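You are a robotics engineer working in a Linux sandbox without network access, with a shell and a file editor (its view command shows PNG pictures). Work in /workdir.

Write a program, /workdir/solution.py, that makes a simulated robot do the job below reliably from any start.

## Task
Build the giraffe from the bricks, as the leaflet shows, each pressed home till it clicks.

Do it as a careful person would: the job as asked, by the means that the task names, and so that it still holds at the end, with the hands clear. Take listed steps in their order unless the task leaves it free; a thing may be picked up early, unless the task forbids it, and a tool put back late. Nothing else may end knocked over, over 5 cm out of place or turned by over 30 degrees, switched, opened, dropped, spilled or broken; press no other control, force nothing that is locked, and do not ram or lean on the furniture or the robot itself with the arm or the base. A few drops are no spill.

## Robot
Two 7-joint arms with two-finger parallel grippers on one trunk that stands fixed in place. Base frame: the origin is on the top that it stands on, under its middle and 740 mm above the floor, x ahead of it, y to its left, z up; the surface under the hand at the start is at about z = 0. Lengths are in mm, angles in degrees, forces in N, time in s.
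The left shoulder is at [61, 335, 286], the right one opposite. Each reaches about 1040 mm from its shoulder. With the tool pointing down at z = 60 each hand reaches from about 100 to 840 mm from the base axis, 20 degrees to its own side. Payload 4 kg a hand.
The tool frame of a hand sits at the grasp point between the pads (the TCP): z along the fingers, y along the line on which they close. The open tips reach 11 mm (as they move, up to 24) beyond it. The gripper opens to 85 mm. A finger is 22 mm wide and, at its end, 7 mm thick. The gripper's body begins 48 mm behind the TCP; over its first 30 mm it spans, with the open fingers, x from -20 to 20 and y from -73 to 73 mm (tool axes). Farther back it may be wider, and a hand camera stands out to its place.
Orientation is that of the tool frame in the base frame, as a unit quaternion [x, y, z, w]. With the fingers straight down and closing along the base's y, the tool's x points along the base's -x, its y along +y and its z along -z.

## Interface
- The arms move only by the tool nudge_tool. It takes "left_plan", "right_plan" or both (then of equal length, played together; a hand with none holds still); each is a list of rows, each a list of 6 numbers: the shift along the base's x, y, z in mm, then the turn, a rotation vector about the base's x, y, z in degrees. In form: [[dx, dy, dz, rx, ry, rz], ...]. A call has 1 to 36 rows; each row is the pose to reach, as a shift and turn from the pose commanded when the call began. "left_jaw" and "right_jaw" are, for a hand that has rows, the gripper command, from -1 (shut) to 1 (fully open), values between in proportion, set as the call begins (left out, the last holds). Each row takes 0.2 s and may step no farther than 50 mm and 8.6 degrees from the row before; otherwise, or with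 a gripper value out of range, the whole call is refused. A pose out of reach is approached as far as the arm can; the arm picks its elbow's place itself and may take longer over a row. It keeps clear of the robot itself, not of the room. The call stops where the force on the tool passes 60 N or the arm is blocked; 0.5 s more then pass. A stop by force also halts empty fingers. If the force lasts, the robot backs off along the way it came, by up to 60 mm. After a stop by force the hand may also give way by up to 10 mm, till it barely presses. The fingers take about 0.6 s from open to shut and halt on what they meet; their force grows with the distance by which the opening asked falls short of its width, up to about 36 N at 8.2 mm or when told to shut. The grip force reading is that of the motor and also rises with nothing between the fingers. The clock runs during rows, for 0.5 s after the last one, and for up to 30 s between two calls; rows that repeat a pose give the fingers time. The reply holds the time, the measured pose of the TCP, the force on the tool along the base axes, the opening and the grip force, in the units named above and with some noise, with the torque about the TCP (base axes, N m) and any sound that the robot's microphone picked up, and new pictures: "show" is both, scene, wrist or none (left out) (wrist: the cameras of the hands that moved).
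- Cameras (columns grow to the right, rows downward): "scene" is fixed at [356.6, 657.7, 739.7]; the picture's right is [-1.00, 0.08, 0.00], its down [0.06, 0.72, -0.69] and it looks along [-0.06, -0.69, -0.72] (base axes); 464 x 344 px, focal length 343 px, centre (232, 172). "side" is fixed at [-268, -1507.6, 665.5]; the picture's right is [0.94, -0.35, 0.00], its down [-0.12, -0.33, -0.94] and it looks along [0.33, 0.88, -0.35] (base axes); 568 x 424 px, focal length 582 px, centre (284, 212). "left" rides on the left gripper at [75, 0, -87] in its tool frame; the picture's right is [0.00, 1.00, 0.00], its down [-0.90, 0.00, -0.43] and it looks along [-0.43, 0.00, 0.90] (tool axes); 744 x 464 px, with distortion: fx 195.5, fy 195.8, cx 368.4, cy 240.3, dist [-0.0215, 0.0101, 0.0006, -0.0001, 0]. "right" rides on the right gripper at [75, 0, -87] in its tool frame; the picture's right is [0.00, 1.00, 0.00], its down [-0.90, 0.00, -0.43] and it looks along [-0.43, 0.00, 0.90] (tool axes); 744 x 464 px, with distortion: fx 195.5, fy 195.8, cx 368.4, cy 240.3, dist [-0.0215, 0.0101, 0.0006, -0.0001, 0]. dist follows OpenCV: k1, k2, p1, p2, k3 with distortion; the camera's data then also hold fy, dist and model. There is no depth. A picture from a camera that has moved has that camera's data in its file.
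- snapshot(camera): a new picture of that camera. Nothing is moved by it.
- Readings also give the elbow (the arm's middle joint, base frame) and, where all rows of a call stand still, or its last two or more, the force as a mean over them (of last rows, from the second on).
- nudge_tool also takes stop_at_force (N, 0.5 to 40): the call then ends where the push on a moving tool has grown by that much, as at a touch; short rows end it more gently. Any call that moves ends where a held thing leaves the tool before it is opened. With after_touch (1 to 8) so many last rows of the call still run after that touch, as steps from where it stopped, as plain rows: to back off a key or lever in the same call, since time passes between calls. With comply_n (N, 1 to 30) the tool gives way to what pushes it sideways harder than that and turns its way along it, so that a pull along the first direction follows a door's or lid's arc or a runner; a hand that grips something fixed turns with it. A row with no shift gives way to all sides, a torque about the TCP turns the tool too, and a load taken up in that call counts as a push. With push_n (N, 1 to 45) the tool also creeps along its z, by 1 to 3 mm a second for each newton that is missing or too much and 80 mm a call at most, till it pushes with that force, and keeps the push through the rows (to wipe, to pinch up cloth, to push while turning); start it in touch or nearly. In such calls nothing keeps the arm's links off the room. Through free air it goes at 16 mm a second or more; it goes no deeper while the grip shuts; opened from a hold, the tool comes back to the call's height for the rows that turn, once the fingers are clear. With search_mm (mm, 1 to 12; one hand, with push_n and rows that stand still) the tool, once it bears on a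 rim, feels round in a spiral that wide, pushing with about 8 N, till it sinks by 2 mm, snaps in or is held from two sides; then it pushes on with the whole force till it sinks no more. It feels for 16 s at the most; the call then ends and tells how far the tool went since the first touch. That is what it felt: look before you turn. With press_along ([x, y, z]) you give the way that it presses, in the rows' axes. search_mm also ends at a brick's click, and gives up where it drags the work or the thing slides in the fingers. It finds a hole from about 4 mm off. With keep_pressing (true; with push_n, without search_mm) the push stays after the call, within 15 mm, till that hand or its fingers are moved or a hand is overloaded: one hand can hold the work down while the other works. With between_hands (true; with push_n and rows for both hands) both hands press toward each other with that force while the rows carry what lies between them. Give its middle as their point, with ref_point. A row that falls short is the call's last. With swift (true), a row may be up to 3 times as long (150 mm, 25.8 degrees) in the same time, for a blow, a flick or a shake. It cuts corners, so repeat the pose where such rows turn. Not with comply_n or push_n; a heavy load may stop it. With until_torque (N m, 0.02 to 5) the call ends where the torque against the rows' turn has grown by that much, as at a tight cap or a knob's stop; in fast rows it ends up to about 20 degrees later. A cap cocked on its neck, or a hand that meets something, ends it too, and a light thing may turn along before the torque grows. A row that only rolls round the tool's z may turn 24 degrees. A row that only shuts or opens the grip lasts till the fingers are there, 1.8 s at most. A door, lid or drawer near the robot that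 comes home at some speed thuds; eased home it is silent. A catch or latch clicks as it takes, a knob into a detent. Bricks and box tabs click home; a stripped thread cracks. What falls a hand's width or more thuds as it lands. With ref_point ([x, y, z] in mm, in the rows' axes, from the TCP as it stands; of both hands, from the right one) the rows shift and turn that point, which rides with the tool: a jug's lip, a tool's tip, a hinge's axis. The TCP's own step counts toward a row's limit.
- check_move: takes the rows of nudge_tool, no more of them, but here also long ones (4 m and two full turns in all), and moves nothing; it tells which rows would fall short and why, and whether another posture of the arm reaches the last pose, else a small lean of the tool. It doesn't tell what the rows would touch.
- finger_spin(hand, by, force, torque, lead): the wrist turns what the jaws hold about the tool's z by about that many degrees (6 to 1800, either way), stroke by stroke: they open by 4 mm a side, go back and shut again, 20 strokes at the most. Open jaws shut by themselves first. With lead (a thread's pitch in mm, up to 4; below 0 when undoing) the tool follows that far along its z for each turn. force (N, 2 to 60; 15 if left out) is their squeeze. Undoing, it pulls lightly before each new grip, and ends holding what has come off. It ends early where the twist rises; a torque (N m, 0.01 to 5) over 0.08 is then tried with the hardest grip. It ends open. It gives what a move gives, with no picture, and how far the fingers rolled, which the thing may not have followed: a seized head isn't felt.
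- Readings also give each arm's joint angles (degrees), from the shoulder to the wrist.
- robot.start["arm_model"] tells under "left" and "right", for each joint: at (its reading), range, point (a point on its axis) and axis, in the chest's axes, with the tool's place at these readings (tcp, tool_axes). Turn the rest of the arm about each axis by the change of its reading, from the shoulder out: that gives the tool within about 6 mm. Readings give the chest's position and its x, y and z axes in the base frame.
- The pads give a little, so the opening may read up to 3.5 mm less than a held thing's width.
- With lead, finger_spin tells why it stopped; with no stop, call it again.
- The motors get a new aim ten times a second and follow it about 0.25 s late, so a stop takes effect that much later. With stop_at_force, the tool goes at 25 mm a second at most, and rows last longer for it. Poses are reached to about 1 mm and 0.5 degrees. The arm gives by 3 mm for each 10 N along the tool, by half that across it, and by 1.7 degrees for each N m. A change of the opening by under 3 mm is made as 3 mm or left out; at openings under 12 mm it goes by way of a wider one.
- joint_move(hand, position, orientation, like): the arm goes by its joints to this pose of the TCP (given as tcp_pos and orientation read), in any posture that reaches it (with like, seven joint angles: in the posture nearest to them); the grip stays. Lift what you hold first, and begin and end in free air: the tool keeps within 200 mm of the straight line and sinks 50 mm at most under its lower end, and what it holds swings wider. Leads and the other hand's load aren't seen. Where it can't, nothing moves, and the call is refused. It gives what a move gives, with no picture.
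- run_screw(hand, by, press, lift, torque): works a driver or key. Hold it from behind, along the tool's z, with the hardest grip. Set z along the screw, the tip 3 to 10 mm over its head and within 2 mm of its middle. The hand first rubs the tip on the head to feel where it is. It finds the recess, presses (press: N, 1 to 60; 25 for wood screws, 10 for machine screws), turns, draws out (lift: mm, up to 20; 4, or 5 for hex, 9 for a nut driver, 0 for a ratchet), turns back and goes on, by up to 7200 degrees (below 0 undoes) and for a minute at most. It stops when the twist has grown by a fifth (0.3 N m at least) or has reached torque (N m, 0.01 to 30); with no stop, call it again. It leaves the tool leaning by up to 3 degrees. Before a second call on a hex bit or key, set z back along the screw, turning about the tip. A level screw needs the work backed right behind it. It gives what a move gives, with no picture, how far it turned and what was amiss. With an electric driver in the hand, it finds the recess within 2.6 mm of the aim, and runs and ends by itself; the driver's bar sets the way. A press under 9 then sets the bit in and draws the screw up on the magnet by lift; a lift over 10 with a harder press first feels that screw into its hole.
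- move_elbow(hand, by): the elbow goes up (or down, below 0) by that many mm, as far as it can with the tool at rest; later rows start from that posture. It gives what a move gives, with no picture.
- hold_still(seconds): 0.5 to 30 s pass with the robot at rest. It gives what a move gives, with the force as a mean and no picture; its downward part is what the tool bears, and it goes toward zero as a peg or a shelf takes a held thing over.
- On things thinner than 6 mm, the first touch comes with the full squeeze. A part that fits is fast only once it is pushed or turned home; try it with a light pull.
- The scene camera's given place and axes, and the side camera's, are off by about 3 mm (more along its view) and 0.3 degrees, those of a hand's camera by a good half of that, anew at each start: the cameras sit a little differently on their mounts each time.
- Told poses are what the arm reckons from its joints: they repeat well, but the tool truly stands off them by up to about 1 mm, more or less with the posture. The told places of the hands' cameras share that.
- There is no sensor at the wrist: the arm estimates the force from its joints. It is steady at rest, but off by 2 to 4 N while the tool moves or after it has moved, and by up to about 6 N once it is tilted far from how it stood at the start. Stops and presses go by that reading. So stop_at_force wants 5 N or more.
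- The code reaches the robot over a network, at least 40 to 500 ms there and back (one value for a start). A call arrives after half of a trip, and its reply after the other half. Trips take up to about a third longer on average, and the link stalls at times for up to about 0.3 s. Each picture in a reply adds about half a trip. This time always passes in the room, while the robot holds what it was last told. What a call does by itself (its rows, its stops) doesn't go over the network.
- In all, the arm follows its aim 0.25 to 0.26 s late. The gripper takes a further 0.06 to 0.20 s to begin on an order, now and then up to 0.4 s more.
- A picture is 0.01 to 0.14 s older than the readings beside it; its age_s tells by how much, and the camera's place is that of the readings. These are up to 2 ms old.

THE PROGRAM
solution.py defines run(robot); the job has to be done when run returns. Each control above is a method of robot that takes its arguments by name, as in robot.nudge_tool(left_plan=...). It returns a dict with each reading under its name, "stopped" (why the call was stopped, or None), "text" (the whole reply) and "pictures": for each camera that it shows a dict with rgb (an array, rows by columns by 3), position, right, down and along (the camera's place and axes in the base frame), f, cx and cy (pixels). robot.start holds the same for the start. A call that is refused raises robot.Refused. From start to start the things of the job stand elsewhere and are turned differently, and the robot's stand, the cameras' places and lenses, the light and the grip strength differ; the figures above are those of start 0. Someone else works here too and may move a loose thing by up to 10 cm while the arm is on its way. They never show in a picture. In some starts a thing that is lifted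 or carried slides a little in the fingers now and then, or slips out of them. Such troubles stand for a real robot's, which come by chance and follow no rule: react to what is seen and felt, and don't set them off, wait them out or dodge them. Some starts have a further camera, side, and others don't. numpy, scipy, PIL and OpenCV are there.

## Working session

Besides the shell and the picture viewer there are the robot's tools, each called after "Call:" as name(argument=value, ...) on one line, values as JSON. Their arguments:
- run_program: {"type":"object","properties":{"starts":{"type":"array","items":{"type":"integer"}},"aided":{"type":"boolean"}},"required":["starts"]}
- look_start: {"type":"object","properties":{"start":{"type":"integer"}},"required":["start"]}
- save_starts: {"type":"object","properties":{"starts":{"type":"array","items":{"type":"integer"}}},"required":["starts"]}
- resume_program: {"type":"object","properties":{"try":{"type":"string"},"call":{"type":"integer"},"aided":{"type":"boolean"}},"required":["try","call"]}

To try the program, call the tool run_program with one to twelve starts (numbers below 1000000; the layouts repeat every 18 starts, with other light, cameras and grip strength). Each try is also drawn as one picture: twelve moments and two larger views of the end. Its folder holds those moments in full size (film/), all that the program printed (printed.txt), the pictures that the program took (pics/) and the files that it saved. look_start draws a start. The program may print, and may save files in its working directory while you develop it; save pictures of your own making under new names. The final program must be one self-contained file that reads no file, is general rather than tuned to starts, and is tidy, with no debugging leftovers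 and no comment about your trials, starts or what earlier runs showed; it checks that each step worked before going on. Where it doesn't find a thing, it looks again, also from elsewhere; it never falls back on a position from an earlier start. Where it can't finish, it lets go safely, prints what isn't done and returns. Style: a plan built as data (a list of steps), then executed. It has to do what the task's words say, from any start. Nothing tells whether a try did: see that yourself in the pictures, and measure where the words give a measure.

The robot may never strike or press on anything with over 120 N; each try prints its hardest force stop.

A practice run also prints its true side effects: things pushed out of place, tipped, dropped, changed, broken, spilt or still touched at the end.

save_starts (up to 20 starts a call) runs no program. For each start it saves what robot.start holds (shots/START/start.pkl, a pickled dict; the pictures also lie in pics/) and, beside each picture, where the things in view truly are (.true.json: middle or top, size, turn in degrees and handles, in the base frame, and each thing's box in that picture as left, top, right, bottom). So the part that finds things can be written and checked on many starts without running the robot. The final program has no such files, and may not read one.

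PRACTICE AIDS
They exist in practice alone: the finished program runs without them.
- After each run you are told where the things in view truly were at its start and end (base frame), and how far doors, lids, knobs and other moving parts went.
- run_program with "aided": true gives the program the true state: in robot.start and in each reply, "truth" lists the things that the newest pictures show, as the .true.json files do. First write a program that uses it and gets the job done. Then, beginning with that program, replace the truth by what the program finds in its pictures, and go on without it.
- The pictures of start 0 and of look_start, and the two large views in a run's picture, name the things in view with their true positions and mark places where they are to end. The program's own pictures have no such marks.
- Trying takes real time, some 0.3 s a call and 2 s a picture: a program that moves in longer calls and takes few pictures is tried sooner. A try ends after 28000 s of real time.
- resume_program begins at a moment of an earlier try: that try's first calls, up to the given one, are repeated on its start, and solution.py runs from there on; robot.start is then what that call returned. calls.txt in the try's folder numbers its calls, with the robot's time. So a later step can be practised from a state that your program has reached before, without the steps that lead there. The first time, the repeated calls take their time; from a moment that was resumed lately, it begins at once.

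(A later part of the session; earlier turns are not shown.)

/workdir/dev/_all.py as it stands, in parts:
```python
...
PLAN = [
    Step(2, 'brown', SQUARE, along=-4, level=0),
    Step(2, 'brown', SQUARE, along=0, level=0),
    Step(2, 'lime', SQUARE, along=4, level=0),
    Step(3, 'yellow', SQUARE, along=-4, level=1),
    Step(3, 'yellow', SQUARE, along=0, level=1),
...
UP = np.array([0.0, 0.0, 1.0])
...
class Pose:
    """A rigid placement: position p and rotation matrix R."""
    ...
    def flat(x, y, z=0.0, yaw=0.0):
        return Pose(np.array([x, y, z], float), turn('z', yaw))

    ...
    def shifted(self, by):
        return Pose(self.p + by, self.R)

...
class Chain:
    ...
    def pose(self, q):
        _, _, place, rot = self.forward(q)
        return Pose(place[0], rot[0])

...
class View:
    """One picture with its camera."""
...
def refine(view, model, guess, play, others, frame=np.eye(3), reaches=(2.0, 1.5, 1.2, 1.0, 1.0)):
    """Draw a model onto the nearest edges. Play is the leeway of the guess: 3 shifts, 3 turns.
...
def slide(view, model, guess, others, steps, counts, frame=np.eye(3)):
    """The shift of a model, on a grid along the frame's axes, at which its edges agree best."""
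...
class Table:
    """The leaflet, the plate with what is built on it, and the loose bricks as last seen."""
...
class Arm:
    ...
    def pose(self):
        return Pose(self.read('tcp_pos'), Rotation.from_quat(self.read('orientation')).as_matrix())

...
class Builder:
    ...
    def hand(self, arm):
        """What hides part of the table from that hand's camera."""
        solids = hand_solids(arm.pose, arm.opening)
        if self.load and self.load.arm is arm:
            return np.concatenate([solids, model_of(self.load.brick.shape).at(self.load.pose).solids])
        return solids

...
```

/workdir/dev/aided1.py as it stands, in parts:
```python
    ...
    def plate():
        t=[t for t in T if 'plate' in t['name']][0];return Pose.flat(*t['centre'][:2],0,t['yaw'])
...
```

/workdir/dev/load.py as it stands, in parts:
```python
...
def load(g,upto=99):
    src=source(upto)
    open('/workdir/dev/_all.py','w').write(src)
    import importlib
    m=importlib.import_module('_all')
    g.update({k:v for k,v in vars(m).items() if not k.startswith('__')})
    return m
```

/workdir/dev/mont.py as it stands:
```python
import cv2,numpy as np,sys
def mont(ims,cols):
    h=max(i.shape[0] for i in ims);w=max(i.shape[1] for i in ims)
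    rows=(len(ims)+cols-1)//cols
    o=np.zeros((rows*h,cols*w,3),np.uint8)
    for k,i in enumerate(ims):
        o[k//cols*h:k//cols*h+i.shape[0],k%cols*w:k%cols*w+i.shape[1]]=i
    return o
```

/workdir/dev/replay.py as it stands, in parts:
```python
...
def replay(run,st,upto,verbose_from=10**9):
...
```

```bash
cd /workdir; cat parts/40_model.py; cat dev/tail.py; cat dev/replay.py dev/pics.py dev/f.sh
```

```text
# ---------------------------------------------------------------------------------------------
# Fitting the edges of a known shape to a picture
# ---------------------------------------------------------------------------------------------

STUD_RADIUS, BORE_RADIUS, TUBE_RADIUS, WALL, SLOPE_LIP = 4.7, 2.8, 6.0, 2.0, 6.0
FACES = 10


@dataclass(eq=False)
class Model:
    """Points on edges with their directions, and the convex solids that may hide them."""
    points: np.ndarray
    tangents: np.ndarray
    solids: np.ndarray      # solid, face, (normal, distance from the origin)

    def at(self, pose):
        normals = self.solids[..., :3] @ pose.R.T
        solids = np.dstack([normals, self.solids[..., 3] + normals @ pose.p])
        return Model(pose.apply(self.points), self.tangents @ pose.R.T, solids)

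    def only(self, keep):
        return Model(self.points[keep], self.tangents[keep], self.solids)

    @staticmethod
    def join(models):
        return Model(*(np.concatenate([getattr(model, name) for model in models])
                       for name in ('points', 'tangents', 'solids')))


NO_SOLIDS = np.zeros((0, FACES, 4))


def solid(normals, corners, shrink=0.0):
    """The convex hull of the corners, given the normals of its faces."""
    normals = np.resize(unit(normals), (FACES, 3))
    return np.c_[normals, (normals @ np.transpose(corners)).max(1) - shrink]


def box_solid(low, high, pose=Pose.flat(0, 0)):
    corners = pose.apply(list(itertools.product(*zip(low, high))))
    return solid(np.vstack([pose.R.T, -pose.R.T]), corners)


def hidden(points, eye, solids):
    """Which points have one of the solids between them and the eye."""
    blocked = np.zeros(len(points), bool)
    for faces in solids:
        outside = points @ faces[:, :3].T - faces[:, 3]
        rate = (eye - points) @ faces[:, :3].T + 1e-9
        crossing = -outside / rate
        blocked |= (np.where(rate < 0, crossing, 0).max(1).clip(0)
                    < np.where(rate > 0, crossing, 1).min(1).clip(None, 1))
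    return blocked


@lru_cache
def corners_of(shape):
    """The corners of the brick's body: its side profile at both sides."""
    x, y, z = shape.size * [0.5, 0.5, 1]
    front = [(x, SLOPE_LIP), (0, z)] if shape.sloped else [(x, z)]
    return np.array([[(a, side, b) for a, b in [(-x, 0), (x, 0), *front, (-x, z)]] for side in (-y, y)])


@lru_cache
def studs_of(shape):
    """The middles of the studs' feet."""
    xs, ys = ((np.arange(n) - (n - 1) / 2) * STUD_PITCH for n in (shape.length, shape.width))
    return np.array([(x, y, shape.height) for x in xs for y in ys if x < 0 or not shape.sloped])


@lru_cache
def model_of(shape):
    points, tangents = [], []

    def line(a, b):
        count = max(int(np.linalg.norm(b - a) / 2), 2)
        points.append(a + np.outer((np.arange(count) + 0.5) / count, b - a))
        tangents.append(np.tile(unit(b - a), (count, 1)))

    def ring(centre, radius, count):
        angle = (np.arange(count) + 0.5) * 2 * np.pi / count
        points.append(centre + radius * np.c_[np.cos(angle), np.sin(angle), 0 * angle])
        tangents.append(np.c_[-np.sin(angle), np.cos(angle), 0 * angle])
        return points[-1]

    near, far = corners_of(shape)
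    for a, b in [*zip(near, far), *zip(near, np.roll(near, 1, 0)), *zip(far, np.roll(far, 1, 0))]:
        line(a, b)
    normals = np.cross(np.roll(near, -1, 0) - near, [0, 1, 0])
    solids = [solid([*-normals, (0, 1, 0), (0, -1, 0)], [*near, *far], shrink=0.15)]
    octagon = [turn('z', 45 * i)[0] for i in range(8)] + [UP, -UP]
    for foot in studs_of(shape):
        top = foot + STUD_HEIGHT * UP
        ring(top, BORE_RADIUS, 12)
        rims = [*ring(top, STUD_RADIUS, 12), *ring(foot, STUD_RADIUS, 8)]
        solids.append(solid(octagon, rims, shrink=0.3))
    rim = np.array([(-1, -1, 0), (1, -1, 0), (1, 1, 0), (-1, 1, 0)]) * (shape.size / 2 - WALL)
    for a, b in zip(rim, np.roll(rim, 1, 0)):
        line(a, b)
    for x in (np.arange(shape.length - 1) - (shape.length - 2) / 2) * STUD_PITCH:
        ring([x, 0, 0], TUBE_RADIUS, 16)
    return Model(np.vstack(points), np.vstack(tangents), np.array(solids))


def hand_solids(tool, opening):
    """The parts of the gripper that its own camera sees."""
    y, tip = opening / 2, tip_reach(opening)
    parts = [((-12, y - 0.4, tip - 40), (12, y + 9, tip + 1)), ((-14, y - 1, tip - 60), (15, y + 16, tip - 24)),
             ((-21, y / 2 + 4, -90), (21, y / 2 + 56, tip - 42))]
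    parts += [((x0, -y1, z0), (x1, -y0, z1)) for (x0, y0, z0), (x1, y1, z1) in parts]
    parts.append(((-30, -50, -130), (24, 50, -55)))
    return np.array([box_solid(low, high, tool) for low, high in parts])


def visible(view, model, pose, others):
    """The part of a model that the camera sees when it stands at that pose."""
    world = pose.apply(model.points)
    pixels = view.project(world)
    keep = ((pixels > 3) & (pixels < view.size - 4)).all(1)
    keep[keep] = ~hidden(world[keep], view.pose.p, others)
    keep[keep] = ~hidden(model.points[keep], pose.inverse().apply(view.pose.p), model.solids)
    return model.only(keep)


def edge_pixels(view, model, pose):
    """The model's edge points in the picture, and the normals of the edges there."""
    pixels = view.project(pose.apply(model.points))
    along = unit(view.project(pose.apply(model.points + 0.1 * model.tangents)) - pixels)
    return pixels, along[:, ::-1] * [1, -1]


def agreement(view, pixels, normals):
    """How well the picture's edges run along the expected ones, point by point (-1 to 1)."""
    doubled = np.c_[normals[:, 0] ** 2 - normals[:, 1] ** 2, 2 * normals[:, 0] * normals[:, 1]]
    return (sample(view.grain, pixels) * doubled).sum(-1)


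def twisted(pose, frame, twist):
    """A pose shifted and turned about its own origin by a twist given in the frame's axes."""
    spin = Rotation.from_rotvec(frame @ twist[3:], degrees=True).as_matrix()
    return Pose(pose.p + frame @ twist[:3], spin @ pose.R)


def refine(view, model, guess, play, others, frame=np.eye(3), reaches=(2.0, 1.5, 1.2, 1.0, 1.0)):
    """Draw a model onto the nearest edges. Play is the leeway of the guess: 3 shifts, 3 turns.

    Gives the pose and the mean agreement of the edges there.
    """
    seen = visible(view, model, guess, others)
    if len(seen.points) < 20:
        return guess, 0.0
    twist, stiffness = np.zeros(6), np.diag(1 / np.square(play))
    for reach in reaches:
        pixels, normals = edge_pixels(view, seen, twisted(guess, frame, twist))
        offsets = np.linspace(-reach, reach, 17)
        probes = pixels[:, None] + offsets[:, None] * normals[:, None]
        dx, dy = (sample(plane, probes) for plane in view.slopes)
        nx, ny = normals[:, 0, None, None], normals[:, 1, None, None]
        strength = (np.linalg.norm(dx * nx + dy * ny, axis=2)
                    - 0.5 * np.linalg.norm(dx * ny - dy * nx, axis=2)).clip(0)
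        peak = strength.argmax(1)
        top = strength.max(1)
        near_top = (strength - 0.8 * top[:, None]).clip(0) + 1e-9
        miss = (near_top * offsets).sum(1) / near_top.sum(1)
        weight = (top ** 2 / (top ** 2 + 5.0 ** 2) * (peak > 0) * (peak < len(offsets) - 1)
                  / (1 + (miss / (0.45 * reach)) ** 2))
        jac = np.stack([((view.project(twisted(guess, frame, twist + 0.01 * axis).apply(seen.points))
                          - pixels) * normals).sum(1) / 0.01 for axis in np.eye(6)], 1)
        weighted = jac.T * weight / 0.6 ** 2
        twist = twist + np.linalg.solve(weighted @ jac + stiffness, weighted @ miss - stiffness @ twist)
    pose = twisted(guess, frame, twist)
    return pose, float(agreement(view, *edge_pixels(view, seen, pose)).mean())


def slide(view, model, guess, others, steps, counts, frame=np.eye(3)):
    """The shift of a model, on a grid along the frame's axes, at which its edges agree best."""
    seen = visible(view, model, guess, others)
    if len(seen.points) < 20:
        return guess, -1.0
    seen = seen.only(slice(None, None, len(seen.points) // 400 + 1))
    normals = edge_pixels(view, seen, guess)[1]
    world = guess.apply(seen.points)

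    def score(shifts):
        return agreement(view, view.project(world + (shifts @ frame.T)[:, None]), normals).mean(1)

    shift, best = search(score, np.zeros(3), [(steps, counts)])
    return guess.shifted(frame @ shift), best




import pickle,time,traceback
np.set_printoptions(suppress=True,precision=2,linewidth=250)
TEST_OFFSET=lambda:np.zeros(3)
LOG=[];NOW=[0,0]
def note(*a): print(f'[{NOW[0]} {NOW[1]:.0f}]',*[f'{x:.2f}' if isinstance(x,(float,np.floating)) else x for x in a])
def pack(r):
    r=dict(r);r['pictures']={k:{**p,'rgb':cv2.imencode('.png',np.asarray(p['rgb']))[1]} for k,p in r.get('pictures',{}).items()};return r
def record(control,args,r):
    NOW[0]+=1;NOW[1]=r.get('time',NOW[1])
    LOG.append((NOW[0],control,args,pack(r)))
    if r.get('stopped') or r.get('heard'): note('!!',control,r.get('stopped'),r.get('heard'))
def refused(control,args,why): LOG.append((NOW[0],control,args,{'refused':str(why),'pictures':{}}));note('refused',why,{k:np.round(v,1) for k,v in args.items() if k in('position','like')})
_run=run
def run(robot):
    LOG.append((0,'start',{},pack(robot.start)))
    try: _run(robot)
    except Exception: print(traceback.format_exc())
    finally:
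        note('cpu',time.process_time());pickle.dump(LOG,open('out.pkl','wb'));print(' '*3000)
"""b=replay(run,start,upto): runs the current parts on the logged replies; gives the Builder at that call"""
from load import *; M=load(globals())
import pickle,glob,cv2,numpy as np,traceback
np.set_printoptions(suppress=True,precision=1,linewidth=200)
class Halt(BaseException): pass
def unpack(r):
    r=dict(r);r['pictures']={k:{**p,'rgb':cv2.imdecode(p['rgb'],1)} for k,p in r.get('pictures',{}).items()};return r
def replay(run,st,upto,verbose_from=10**9):
    LOG=pickle.load(open(f'/workdir/runs/{int(run):03d}_start{st}/out.pkl','rb'))
    class R:
        start=unpack(LOG[0][3]);i=0
        class Refused(Exception): pass
        def __getattr__(s,name):
            def f(**a):
                R.asked=(name,a)
                if R.i+1>=len(LOG) or LOG[R.i+1][0]>upto: raise Halt
                R.i+=1;n,c,a0,r=LOG[R.i]
                if c!=name or ('position' in a and np.abs(np.subtract(a['position'],a0['position'])).max()>3): print('diverged at',n,c,name);raise Halt
                if 'refused' in r: raise R.Refused(r['refused'])
                return unpack(r)
            return f
    M.refused=M.record=lambda *a:0;M.TEST_OFFSET=lambda:np.zeros(3)
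    M.note=lambda *a:print(LOG[R.i][0],*a) if LOG[R.i][0]>=verbose_from else 0
    b=M.Builder(R())
    try: b.survey();b.carry_out(M.PLAN)
    except Halt as e: b.tb=e.__traceback__
    b.asked=R.asked
    return b
def frames(b):
    out={};t=b.tb
    while t: out[t.tb_frame.f_code.co_name]=t.tb_frame.f_locals;t=t.tb_next
    return out
"""python pics.py 017_start111 432 434:x0,y0,x1,y1 ... -> view/a.png"""
import sys,pickle,cv2,numpy as np
from mont import mont
L={n:r for n,c,a,r in pickle.load(open(f'/workdir/runs/{sys.argv[1]}/out.pkl','rb')) if r.get('pictures')}
ims=[]
for a in sys.argv[2:]:
    n,_,box=a.partition(':');n=int(n)
    for k,p in L[n]['pictures'].items():
        im=cv2.imdecode(p['rgb'],1)[...,::-1]
        x0,y0,x1,y1=map(int,(box or '202,90,542,400').split(','))
        im=cv2.resize(im[y0:y1,x0:x1],None,fx=500/(x1-x0),fy=500/(x1-x0),interpolation=cv2.INTER_CUBIC);cv2.putText(im,f'{n} {k}',(4,16),0,0.6,(255,255,255),2);ims.append(im)
cv2.imwrite('/workdir/view/a.png',mont(ims,3))
#!/bin/bash
grep -vE "\] (  press|  touch|  wiggled|plate|see|load|home|seat|placed|check) " /workdir/runs/$1/printed.txt | grep -vE "None (click|thud)$" | sed -e 's/leaflet step //; s/  */ /g; s/stopped (.* hand): the held thing left the tool.*/SLIP/' | cut -c1-${2:-170}
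```

```bash
cd /workdir; grep -nE "^\[(4[0-9]|5[0-9]|6[0-9]|7[0-9]) " runs/018_start118/printed.txt | cut -c1-220 | head -90; echo ....; grep -E "^\[(12[5-9]|13[0-5]) " runs/018_start118/printed.txt | cut -c1-200
```

```text
53:[40 103] !! nudge_tool stopped in row 3 (left hand): the held thing left the tool; the commanded pose is now the measured one None
55:[42 106] look_at [418.85 -57.64  39.2 ] 210 left
56:[44 108] plate [419.09 -58.21   0.18] [ 0.43 -0.44 11.55] 104.99 0.64 [0.64]
57:[44 108] see brown 2x2 brick [418.68 -58.56  10.57] 11.22 [0. 0. 1.] 0.74 236.14
58:[44 108] see yellow 2x6 brick [ 483.44 -236.3     0.05] 122.20 [-0.  0.  1.] 0.69 308.93
59:[46 116] plate [419.91 -56.26  -1.43] [ 0.14 -0.1  11.73] 93.24 0.52 [0.52]
60:[46 116] check leaflet step 2, brown 2x2 brick 9 0.05
61:[46 116] placed [ 0.23 -0.26 -0.44] 0.58 None
62:[46 116] see brown sloped brick [555.64 114.59   0.  ] -158.32 [0. 0. 1.] 0.60 356.60
63:[46 116] see yellow 2x2 brick [ 319.55 -233.41    0.01] 68.11 [-0.  0.  1.] 0.53 342.28
64:[46 116] transfer leaflet step 2, brown 2x2 brick left [418.68 -58.56  10.57] tool z [-0.03  0.17 -0.98] to [300.  60.   0.] [ 0.12  0.12 -0.98]
65:[49 135] plate [420.43 -55.52   0.02] [ 0.35 -0.09 11.57] 95.11 0.66 [0.66]
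66:[49 135] see orange 2x2 brick [577.05 -13.8   -0.01] 0.50 [ 0. -0.  1.] 0.69 250.87
67:[49 135] see yellow 2x2 brick [421.53  72.84   0.08] 32.98 [ 0. -0.  1.] 0.79 203.61
68:[49 135] see brown 2x2 brick [420.17 -56.08  10.64] 11.42 [-0. -0.  1.] 0.69 182.41
69:[49 135] see brown sloped brick [556.92 116.37  -0.1 ] -158.46 [-0.  0.  1.] 0.80 inf
70:[54 149] lift 0.39 0.76
71:[58 155] plate [420.68 -55.48  -0.08] [ 0.24 -0.11 11.53] 94.64 0.66 [0.66]
72:[58 155] placed [-0.34 -0.18  3.1 ] 0.68 brown
73:[61 163]   press -3.00 0.78 [-1.13 -1.24  7.91] -1
74:[62 166]   press -8.11 -0.02 [-3.64  0.65 16.1 ] -1
75:[63 168]   press -13.22 -0.12 [-5.82  2.99 25.  ] -1
76:[64 170]   press -18.33 -0.22 [-6.82  3.78 33.04] -1
77:[65 173]   press -23.26 -0.32 [-7.09  4.64 39.64] -1
78:[66 174]   press -25.67 -0.42 [-7.41  6.05 44.49] -1
79:[69 179] transfer leaflet step 2, lime 2x2 brick right [207.1  157.58  -0.01] tool z [ 0.  0. -1.] to None [ 0.  0. -1.]
80:[76 194] see lime 2x2 brick [212.94 160.51  -0.11] 47.73 [-0.  0.  1.] 0.74 192.04
81:[76 194] see yellow sloped brick [210.48  82.97  -0.1 ] -8.69 [-0. -0.  1.] 0.76 183.12
82:[76 194] see orange 2x2 brick [166.82  17.67   0.04] 21.55 [-0. -0.  1.] 0.85 inf
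....
[127 293] plate [419.06 -60.26  -0.08] [-0.06 -0.24 11.86] 72.92 0.72 [0.72]
[127 293] load [ 0.72 -1.06 30.51] 0.74 free [ 0.15 -0.07 -0.22] [-0.11 -0.05 -0.01] 0.74 1.00
[127 293] home [ 0.04  0.3  11.97] [-0.09 -0.07  0.07] tips [7.06 7.06] 0.07 dz -0.52 -0.08
[128 298]   touch [-0.24  1.63  5.47] [-0.7 -0.5  6.5]
[129 302]   wiggled [ 1.06 -0.67  3.37] [ 0.9 -1.2  4.3]
[130 304]   press -3.00 2.17 [-1.48  1.04 10.56] -1
[131 306]   press -5.56 0.27 [-1.57 -0.25 11.25] -1
[132 308] !! nudge_tool None click, click
[132 308]   press -8.11 -0.43 [-4.15 -0.57 16.08] 1
```

```bash
cd /workdir; grep -E "^\[(7[0-9]|8[0-9]) |^leaf" runs/018_start125/printed.txt | cut -c1-220; cd dev; OMP_NUM_THREADS=1 python pics.py 018_start125 75 78
```

```text
[75 189] plate [384.64  98.04   0.52] [ -0.13   1.02 173.83] 58.65 0.66 [0.66]
[75 189] load [-1.73  0.51 33.12] 0.81 free [ 0.11 -0.1  -0.13] [-0.12 -0.21  0.14] 0.81 0.99
[75 189] home [-1.24 -1.57 60.91] [-0.13  0.11 -0.34] tips [ 6.74 12.81] -0.06 dz -0.41 0.00
[75 189] seat 48 0.66
leaflet step 2, lime 2x2 brick: the plate is not where it was
[82 200] see yellow 2x4 brick [185.28 110.56  -0.05] 117.17 [ 0. -0.  1.] 0.73 241.15
[82 200] load [-2.34  0.64 33.24] 0.81 free [ 0.1  -0.09 -0.19] [-0.01 -0.12  0.03] 0.81 1.00
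[87 211] see lime 2x2 brick [260.1  260.78  -0.14] -0.19 [-0. -0.  1.] 0.74 189.61
[87 211] look_at [384.64  98.04  39.2 ] 210 right
[89 214] plate [384.44  97.88  -0.69] [  0.04   0.57 173.89] 105.00 0.61 [0.61]
[89 214] see orange 2x2 brick [392.57 242.09   0.06] 82.52 [ 0. -0.  1.] 0.68 288.21
```

View /workdir/view/a.png

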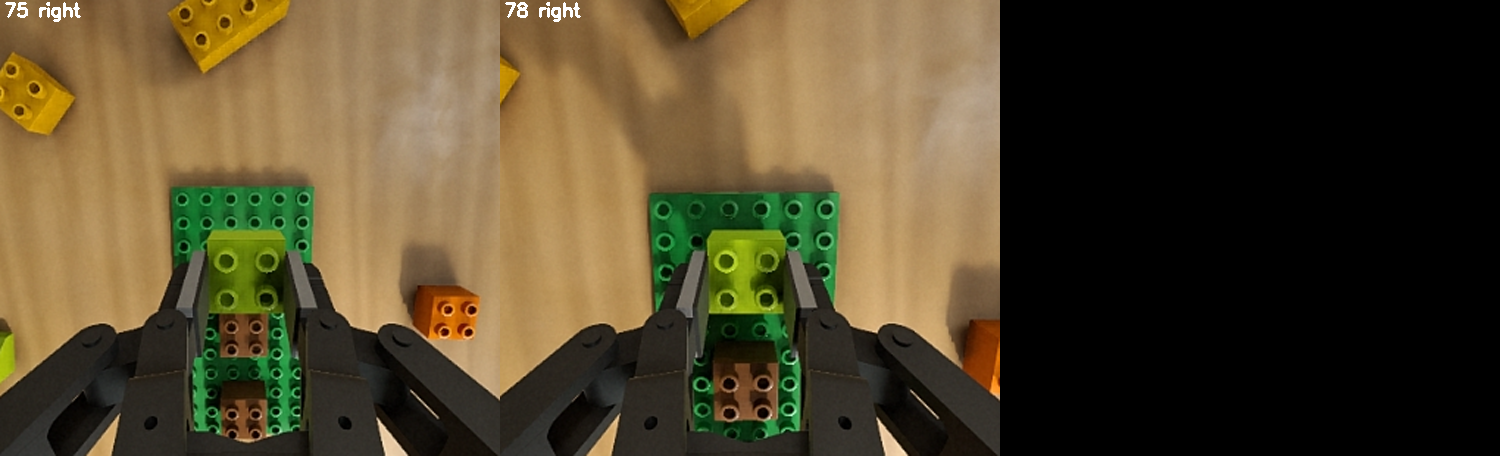

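```bash
cd /workdir; nproc; free -g | head -2; grep -c "] lift" runs/01[5-8]_*/printed.txt; cat dev/load.py dev/ed.py; cat dev/x_drop.py; ls dev
```

```text
2
               total        used        free      shared  buff/cache   available
Mem:               3           0           3           0           0           3
runs/015_start23/printed.txt:0
runs/016_start23/printed.txt:0
runs/017_start110/printed.txt:2
runs/017_start111/printed.txt:6
runs/018_start114/printed.txt:0
runs/018_start118/printed.txt:3
runs/018_start124/printed.txt:1
runs/018_start125/printed.txt:3
import glob,sys
def source(upto=99,extra=''):
    return ''.join(open(f).read() for f in sorted(glob.glob('/workdir/parts/*.py')) if int(f.split('/')[-1][:2])<=upto)+extra
def load(g,upto=99):
    src=source(upto)
    open('/workdir/dev/_all.py','w').write(src)
    import importlib
    m=importlib.import_module('_all')
    g.update({k:v for k,v in vars(m).items() if not k.startswith('__')})
    return m
def edit(p,*pairs):
    p='/workdir/parts/'+p;s=open(p).read()
    for a,b in pairs:
        assert s.count(a)==1,(p,a,s.count(a));s=s.replace(a,b)
    open(p,'w').write(s)
def between(p,a,b,new):
    p='/workdir/parts/'+p;s=open(p).read()
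    i=s.index(a);j=s.index(b,i) if b else len(s)
    open(p,'w').write(s[:i]+new+s[j:])


_approach=Builder.approach;DROPPED=set();DR=np.random.default_rng(int(time.time()))
def _drop_approach(self,step,stop):
    if step not in DROPPED and DR.uniform()<0.6:
        DROPPED.add(step);arm=stop.arm
        self.park(*(o for o in self.arms if o is not arm))
        q=arm.q+DR.uniform(0.2,0.95)*(stop.q-arm.q)
        p=arm.chain.pose(q);p=Pose(np.r_[p.p[:2],max(p.p[2],self.table.height+110)],p.R@turn('y',DR.uniform(-40,25))@turn('x',DR.uniform(-15,15)))
        qq,ok=arm.chain.solve(p.p,p.R,[q])
        if ok[0]:
            self.travel(arm,qq[0])
            d=unit(np.r_[DR.normal(size=2),0.2])
            try: arm.move(arm.aim.shifted(25*d),opening=60,stride=8)
            except Trouble: pass
            note('DROP',step,arm.pose.p)
            raise Trouble('injected drop')
    _approach(self,step,stop)
Builder.approach=_drop_approach
_all.py
aided1.py
aided2.py
aided3.py
cplot.py
cplot2.py
crops.py
cs3.py
cstat.pkl
cstat.py
cstat3.pkl
dbg.py
dry.py
ed.py
ev.pkl
ev.py
ev2.py
f.sh
leaf.pkl
lg.py
lib.py
load.py
make.sh
mont.py
pics.py
plot.py
prof.py
relaytest.py
replay.py
seatstat.py
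t1.py
t10.py
t2.py
t20.py
t3.py
t30.py
t31.py
t32.py
t33.py
t4.py
t5.py
t6.py
t7.py
t8.py
t9.py
tail.py
truth.py
vis.py
x_data.py
x_drop.py
x_line.py
x_off.py
x_ref.py
```

```bash
cd /workdir; cat parts/55_grips.py parts/65_choose.py
```

```text
# ---------------------------------------------------------------------------------------------
# Ways to hold a brick
# ---------------------------------------------------------------------------------------------

PAD_HALF_WIDTH, WIDEST_GRIP = 11.0, 66.0
TIPS_OVER_STUDS, TIPS_OVER_TABLE = 6.5, 2.5
AXES = np.vstack([np.eye(3), -np.eye(3)])


@dataclass(frozen=True, eq=False)
class Grip:
    tool: Pose      # the tool in the brick's frame
    width: float


def grip_on(shape, rot, ups, margin, along=0.0):
    """The grip with the tool turned by rot, its tips that margin above whatever the brick lies on.

    All is in the brick's frame; ups are the directions that point up while it is held.
    """
    size = shape.size + STUD_HEIGHT * UP
    closing = np.abs(rot[:, 1]).argmax()
    anchor = np.array([along, 0, shape.height / 2])
    if closing == 2:
        anchor += [-STUD_PITCH / 2 * shape.sloped, 0, STUD_HEIGHT / 2]
    depth = 10.0
    for up in ups:
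        room = anchor @ up - (hull_of(shape) @ up).min() - margin - PAD_HALF_WIDTH * abs(rot[:, 0] @ up)
        depth = min(depth, room / max(-rot[:, 2] @ up, 0.1))
    return Grip(Pose(anchor + (depth - tip_reach(size[closing])) * rot[:, 2], rot), size[closing])


def closing_axes(shape):
    """The brick's axes along which the fingers can close on it and turn it over."""
    narrow = shape.size[0] < WIDEST_GRIP and not shape.sloped
    return [axis for axis in AXES if narrow or axis[0] == 0]


def turns_needed(shape, up):
    """How often a brick has to be taken and turned until it is upright, given which way is up."""
    if up[2] > 0.99:
        return 0
    pivot = unit(np.cross(up, UP))
    return 1 if up[2] > -0.8 and any(axis @ pivot > 0.9 for axis in closing_axes(shape)) else 2


def steady_ups(shape):
    """The brick's directions that can point up when it is set down."""
    if shape.sloped:
        return [rest.R[2].round(6) for rest in rests_of(shape) if rest.R[2, 2] > -0.99]
    return list(AXES)


def sinks_to(shape, goal, up):
    """Whether a brick that is let go with one direction up is sure to sink until the goal is up."""
    angles = np.linspace(0, np.arccos(np.clip(goal @ up, -1, 1)) + np.radians(8), 12)
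    ups = np.outer(np.cos(angles), goal) + np.outer(np.sin(angles), unit(up - goal * (goal @ up)))
    heights = ups @ corners_of(shape).mean((0, 1)) - (hull_of(shape) @ ups.T).min(0)
    return bool((np.diff(heights) > 0).all())


def bite(shape, grip):
    """The area in mm2 with which a pad lies on the brick."""
    pad = itertools.product(np.arange(-10.5, 11), [0], tip_reach(grip.width) - np.arange(0.5, 20))
    faces = model_of(shape).solids[0]
    return int((grip.tool.apply(list(pad)) @ faces[:, :3].T < faces[:, 3]).all(1).sum())


def ways_to_turn(shape, up):
    """Ways to take a lying brick and set it down no farther from upright, the best first.

    Each is a grip, the tool's pitch at the end, and the brick's direction that is up in the end.
    """
    margins = TIPS_OVER_TABLE, TIPS_OVER_STUDS, TIPS_OVER_STUDS + PLATE_HEIGHT
    ways, end = [], (shape.length / 2 - 1) * STUD_PITCH
    for axis, pitch, goal in itertools.product(closing_axes(shape), range(-70, 41, 10), steady_ups(shape)):
        if abs(axis @ up) > 0.5 or axis @ goal or turns_needed(shape, goal) > turns_needed(shape, up):
            continue
        down = unit(axis * (axis @ up) - up)
        rot = np.c_[np.cross(axis, down), axis, down] @ turn('y', -pitch)
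        full = np.degrees(np.arctan2(-rot[:, 0] @ goal, -rot[:, 2] @ goal))
        for slack in (0, 15, 30, 42, 50) if goal @ up < 0.5 else (0,):
            ending = full - np.sign(full - pitch) * slack
            last_up = (tool_down(0, ending) @ rot.T)[2]
            if not -72 < ending < 42 or (slack and not sinks_to(shape, goal, last_up)):
                continue
            for margin, along in itertools.product(margins, {0} if axis[0] else {0, end, -end}):
                grip = grip_on(shape, rot, [up, last_up], margin, along)
                area = bite(shape, grip)
                effort = (abs(pitch + 10) + abs(ending + 10) + 1.3 * slack + 30 * abs(axis[2])
                          + margin + abs(along) + max(0, 260 - area) / 4)
                if area > 80:
                    ways.append((turns_needed(shape, goal), effort, grip, ending, goal))
    return [way[2:] for way in sorted(ways, key=lambda way: way[:2])]


def held_balls(shape, held):
    """Balls in the tool frame that cover a held brick."""
    feet = studs_of(replace(shape, sloped=False)) * [1, 1, 0.6]
    return np.c_[held.apply(feet), np.full(len(feet), 15)]


# ---------------------------------------------------------------------------------------------
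# Choosing arm, grip and posture
# ---------------------------------------------------------------------------------------------

BACK_OFF = 55.0                     # between a brick and the pose from which the hand looks at it
BODY_ROOM = 6.0                     # the least gap between anything and the arm behind the fingers
TAKING_ROOM, LEAVING_ROOM = 14.0, 10.0      # how much wider than the brick the fingers open


@dataclass(eq=False)
class Stop:
    """A place of the tool, with the posture in free air from which it goes there straight."""
    arm: Arm
    tool: Pose
    before: Pose
    q: np.ndarray
    cost: float


@dataclass(eq=False)
class Transfer:
    """One brick taken and set elsewhere: on its seat, or for the time being on the table."""
    brick: Brick
    grip: Grip
    take: Stop
    leave: Stop
    settles: Pose = None    # how it will lie on the table; None if it goes on its seat

    @property
    def cost(self):
        arm = self.take.arm
        return (self.take.cost + self.leave.cost + np.abs(self.take.q - self.leave.q).max() / 70
                + np.abs(self.take.q - arm.q).max() / 70 + (arm.pose.p[2] > 700))


class Chooser:
    """Weighs the ways to do something, with the table as it is now believed to be."""

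    def __init__(self, table, arms):
        self.table, self.arms, self.known = table, arms, {}

    def stop(self, arm, tool, before, opening, but=None):
        """The best way for that arm to come straight from one pose to another, or None."""
        if (tool.apply(HAND_BALLS[:, :3])[:, 2] - HAND_BALLS[:, 3]).min() < BODY_ROOM:
            return None
        key = (arm.side, *tool.p.round(1), *tool.R.round(2).flat, *before.p.round(), opening)
            other, = (one for one in self.arms if one is not arm)
            obstacles = self.table.obstacles(but) + other.chain.capsules(PARKED)
            balls = np.vstack([HAND_BALLS, finger_balls(opening)])
            self.known[key] = None
            for q in arm.chain.postures(tool)[:4]:
                way = arm.chain.follow(q, [before.towards(tool, share) for share in np.linspace(0, 1, 5)])
                if way is None:
                    continue
                free = arm.chain.clearance(way, balls, obstacles).min(0)
                body = free[:-len(finger_balls(opening))].min()
                if body > BODY_ROOM and free.min() > 1:
                    cost = arm.chain.strain(q) + arm.chain.strain(way[0]) + max(0, 20 - body) / 7
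                    cost += max(0, 3.5 - free.min()) / 2 + 4 * sum(map(tool.near, self.table.visited))
                    self.known[key] = Stop(arm, tool, before, way[0], cost)
                    break

    def at_table(self, arm, tool, opening, brick):
        """The stop at which to take a loose brick or to set it down."""
        return self.stop(arm, tool, tool.shifted(BACK_OFF * unit(UP - tool.R[:, 2])), opening, brick)

    def at_seat(self, arm, tool, opening, step, brick=None):
        """The stop at which to press a brick home; the way to it leads over all that is built."""
        levels = max([other.level + 1 for other in self.table.built] + [0]) - step.level
        return self.stop(arm, tool, tool.shifted((42 + max(levels, 0) * BRICK_HEIGHT) * UP), opening, brick)

    def direct(self, brick, step, pose=None):
        """The best transfer of an upright brick to its seat, or None. Pose is where it would be."""
        pose, shape = pose or brick.pose, brick.shape
        if turns_needed(shape, pose.R[2]):
            return None
        pose = Pose.flat(*pose.p, pose.yaw)
        for pitches in ((0,), (-8, 8), (-16, 16)):
            found = []
            for arm, pitch, side in itertools.product(self.arms, pitches, (0, 180)):
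                grip = grip_on(shape, tool_down(side, pitch), [UP], TIPS_OVER_STUDS, step.hold_at * STUD_PITCH)
                takes = [self.at_table(arm, pose @ Pose.flat(0, 0, 0, spin) @ grip.tool,
                                       grip.width + TAKING_ROOM, brick) for spin in shape.same_turns]
                for spin in (0, 90)[:1 + (shape is SQUARE)] if any(takes) else ():
                    leave = self.at_seat(arm, self.table.plate @ step.seat @ Pose.flat(0, 0, 0, spin) @ grip.tool,
                                         grip.width + LEAVING_ROOM, step, brick)
                    found += [Transfer(brick, grip, take, leave) for take in takes if take and leave]
            if found:
                return min(found, key=lambda transfer: transfer.cost)
        return None

    def relay(self, brick, step, rng):
        """A transfer to a free spot that brings a brick nearer to being upright and in reach."""
        shape = brick.shape
        spots = self.table.free_spots(shape, brick)[:6]
        for (grip, ending, goal), arm in itertools.product(ways_to_turn(shape, brick.pose.R[2]), self.arms):
            take = self.at_table(arm, brick.pose @ grip.tool, grip.width + TAKING_ROOM, brick)
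            for spot, yaw in itertools.product(spots if take else (), rng.permutation(8) * 45):
                lying = tool_down(yaw, ending) @ grip.tool.R.T
                tool = self.set_down(shape, lying, spot) @ grip.tool
                leave = self.at_table(arm, tool, grip.width + LEAVING_ROOM, brick)
                if leave and leave.cost < 5:
                    tip = Rotation.align_vectors([UP], [lying @ goal])[0].as_matrix()
                    settles = self.set_down(shape, tip @ lying, spot)
                    if goal[2] < 1 or step is None or self.direct(brick, step, settles):
                        return Transfer(brick, grip, take, leave, settles)
        return None

    def resting_place(self, arm, shape, held, width, rng):
        """Where to put a brick out of the hand: the stop and the pose it will lie in, or None."""
        ways = []
        for goal in steady_ups(shape):
            x, y, z = held.R @ goal
            lean = np.degrees(np.arctan2(-x, -z))
            if abs(y) < 0.3 and -72 < lean < 40:
                ways.append((turns_needed(shape, goal), abs(lean), lean))
        for (_, _, lean), spot in itertools.product(sorted(ways), self.table.free_spots(shape)[:8]):
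            poses = [self.set_down(shape, tool_down(yaw, lean) @ held.R, spot) for yaw in rng.permutation(8) * 45]
            tools = [pose @ held.inverse() for pose in poses]
            rise = max(0, 3 + PAD_HALF_WIDTH * abs(tools[0].R[2, 0]) - tools[0].apply([0, 0, tip_reach(width)])[2])
            stops = [self.at_table(arm, tool.shifted(rise * UP), width + LEAVING_ROOM, None) for tool in tools]
            if any(stops):
                return min(((stop, pose) for stop, pose in zip(stops, poses) if stop),
                           key=lambda way: way[0].cost + np.abs(way[0].q - arm.q).max() / 70)
        return None

    @staticmethod
    def set_down(shape, rot, spot):
        """The pose in which a brick, turned by rot, touches the table with its middle over a spot."""
        hull = hull_of(shape) @ rot.T
        return Pose(spot * [1, 1, 0] - np.r_[hull.mean(0)[:2], hull[:, 2].min()], rot)

    def lookout(self, point, distance, yaws, pitches):
        """A stop from which a hand camera sees the point from that distance, or None."""
        ahead = np.array([75 - 0.17 * distance, 0, distance - 87])
        for pitch in pitches:
            found = []
            for arm, yaw in itertools.product(self.arms, yaws):
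                rot = tool_down(yaw, pitch)
                tool = Pose(point - rot @ ahead, rot)
                stop = self.stop(arm, tool, tool, FULL_OPENING)
                if stop and not hidden(point[None], tool.apply([75, 0, -87]), self.table.covers())[0]:
                    found.append(stop)
            if found:
                return min(found, key=lambda stop: stop.cost / 2 + np.abs(stop.q - stop.arm.q).max() / 60
                           + 2 * (stop.arm.pose.p[2] > 700))
        return None
```

```bash
cd /workdir/dev; cat > liftdata.py <<'E'
import sys
from replay import *
out=[]
orig=M.Builder.try_lift; loc=M.Table.locate_plate; last=[None]
def locate(s,view,hand):
    p=loc(s,view,hand); last[0]=(p,view.pose); return p
M.Table.locate_plate=locate
pic=M.Arm.picture; raw=[None]
def picture(s):
    v=pic(s); raw[0]=(s.link.readings['pictures'][s.side],v.pose); return v
M.Arm.picture=picture
def tl(s,arm):
    prev=last[0]; r=orig(s,arm)
    out.append(dict(pic=raw[0][0],cam=(raw[0][1].p,raw[0][1].R),built=[M.PLAN.index(x) for x in s.table.built],prev=(prev[0].p,prev[0].R),flat=(s.table.plate.p,s.table.plate.R),hand=s.hand(arm),rest=r is not None,load=(s.load.pose.p,s.load.pose.R)))
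    return r
M.Builder.try_lift=tl
run,st,upto=sys.argv[1:4]
replay(run,st,int(upto))
pickle.dump(out,open(f'lift_{run}_{st}.pkl','wb'));print(run,st,len(out))
E
grep "] lift" ../runs/01[78]_*/printed.txt
```

```text
../runs/017_start110/printed.txt:[99 180] lift 0.71 0.35
../runs/017_start110/printed.txt:[107 195] lift 0.71 0.36
../runs/017_start111/printed.txt:[156 363] lift 0.74 0.31
../runs/017_start111/printed.txt:[241 528] lift 0.70 0.39
../runs/017_start111/printed.txt:[248 544] lift 0.67 0.35
../runs/017_start111/printed.txt:[255 558] lift 0.71 0.37
../runs/017_start111/printed.txt:[262 573] lift 0.74 0.36
../runs/017_start111/printed.txt:[329 708] lift 0.62 0.39
../runs/018_start118/printed.txt:[54 149] lift 0.39 0.76
../runs/018_start118/printed.txt:[218 476] lift 0.68 0.46
../runs/018_start118/printed.txt:[271 594] lift 0.68 0.43
../runs/018_start124/printed.txt:[429 881] lift 0.43 0.35
../runs/018_start125/printed.txt:[55 137] lift 0.75 0.30
../runs/018_start125/printed.txt:[321 717] lift 0.48 0.36
../runs/018_start125/printed.txt:[351 785] lift 0.52 0.44
```

```bash
cd /workdir/dev; export OMP_NUM_THREADS=1; (timeout 560 python liftdata.py 18 118 280; timeout 250 python liftdata.py 17 110 112 ) > l1.txt 2>&1 &  (timeout 280 python liftdata.py 18 124 432; timeout 280 python liftdata.py 18 125 355) > l2.txt 2>&1; wait; tail -5 l1.txt l2.txt
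```

```text
tail: option used in invalid context -- 5
```

```bash
cd /workdir/dev; cat l1.txt l2.txt | cut -c1-200
```

```text
leaflet step 2, brown 2x2 brick: stopped in row 3 (left hand): the held thing left the tool; the commanded pose is now the measured one
18 118 3
diverged at 1 joint_move joint_move
17 110 0
leaflet step 5, yellow sloped brick: the brick has slid too far in the fingers
18 124 1
leaflet step 2, lime 2x2 brick: the plate is not where it was
18 125 3
```

```bash
cd /workdir/dev; cat > liftev.py <<'E'
from replay import *
from _all import *
M.note=lambda *a:0
for f in sorted(glob.glob('lift_*.pkl')):
    for d in pickle.load(open(f,'rb')):
        T=Table([np.zeros(3)+[0,335,0],np.array([0,-335,0.])]);T.built=[PLAN[i] for i in d['built']]
        prev=Pose(*d['prev']);flat=Pose(*d['flat'])
        for fake in (0,1):
            v=View(d['pic']);sh=(1 if d['rest'] else -1)*fake*7*UP
            v.pose=Pose(*d['cam']).shifted(sh);hand=d['hand'].copy();hand[...,3]+=hand[...,:3]@sh
            truth='rests' if d['rest']!=bool(fake) else 'RISEN'
            old=[slide(v,T.build,flat.shifted(h*UP),hand,(0.8,0.8,1),(5,5,2))[1] for h in (0,7)]
            new=[slide(v,T.build,prev.shifted(h*UP),hand,(0.7,0.7,0.7),(5,5,1))[1] for h in (0,7)]
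            p,_=slide(v,T.build,prev.shifted(3.5*UP),hand,(0.7,0.7,1),(6,6,6))
            p,s=refine(v,T.build,p,(5,5,3,0.4,0.4,2),hand)
            p,s=refine(v,T.build,p,(2,2,2,0.3,0.3,1),hand,reaches=(1.2,1,1))
            print(f,len(T.built),truth,'old',np.round(old,2).tolist(),'new',np.round(new,2).tolist(),'fit',(p.p-prev.p).round(1),round(p.yaw-prev.yaw,2),round(s,2),'prev z',prev.p[2].round(1))
E
OMP_NUM_THREADS=1 python liftev.py
```

```text
lift_18_118.pkl 1 RISEN old [0.4, 0.75] new [0.35, 0.77] fit [0.3 0.1 6.6] -0.05 0.81 prev z 0.0
lift_18_118.pkl 1 rests old [0.75, 0.28] new [0.77, 0.21] fit [ 0.3  0.1 -0.4] -0.05 0.81 prev z 0.0
lift_18_118.pkl 7 rests old [0.68, 0.46] new [0.69, 0.41] fit [0.  0.  0.2] -0.01 0.68 prev z -0.3
lift_18_118.pkl 7 RISEN old [0.45, 0.68] new [0.38, 0.69] fit [0.  0.  7.2] -0.01 0.68 prev z -0.3
lift_18_118.pkl 9 rests old [0.68, 0.43] new [0.67, 0.4] fit [-0.  -0.2 -0. ] 0.03 0.69 prev z 0.1
lift_18_118.pkl 9 RISEN old [0.42, 0.68] new [0.39, 0.67] fit [-0.  -0.2  7. ] 0.03 0.69 prev z 0.1
lift_18_124.pkl 14 rests old [0.43, 0.35] new [0.42, 0.33] fit [-0.  -0.2  0.1] -0.01 0.44 prev z -0.0
lift_18_124.pkl 14 RISEN old [0.35, 0.43] new [0.35, 0.42] fit [-0.  -0.2  7.1] -0.01 0.44 prev z -0.0
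lift_18_125.pkl 1 rests old [0.75, 0.3] new [0.75, 0.27] fit [-0.   0.   0.3] -0.05 0.77 prev z 0.1
lift_18_125.pkl 1 RISEN old [0.31, 0.75] new [0.28, 0.75] fit [-0.   0.   7.3] -0.05 0.77 prev z 0.1
lift_18_125.pkl 11 rests old [0.48, 0.36] new [0.49, 0.32] fit [-0.1  0.1  0.2] 0.08 0.49 prev z 0.2
lift_18_125.pkl 11 RISEN old [0.4, 0.48] new [0.36, 0.49] fit [-0.1  0.1  7.2] 0.08 0.49 prev z 0.2
lift_18_125.pkl 12 rests old [0.52, 0.44] new [0.5, 0.41] fit [-0.1 -0.2  0.5] -0.07 0.52 prev z -0.1
lift_18_125.pkl 12 RISEN old [0.43, 0.52] new [0.37, 0.5] fit [-0.1 -0.2  7.5] -0.07 0.52 prev z -0.1
```

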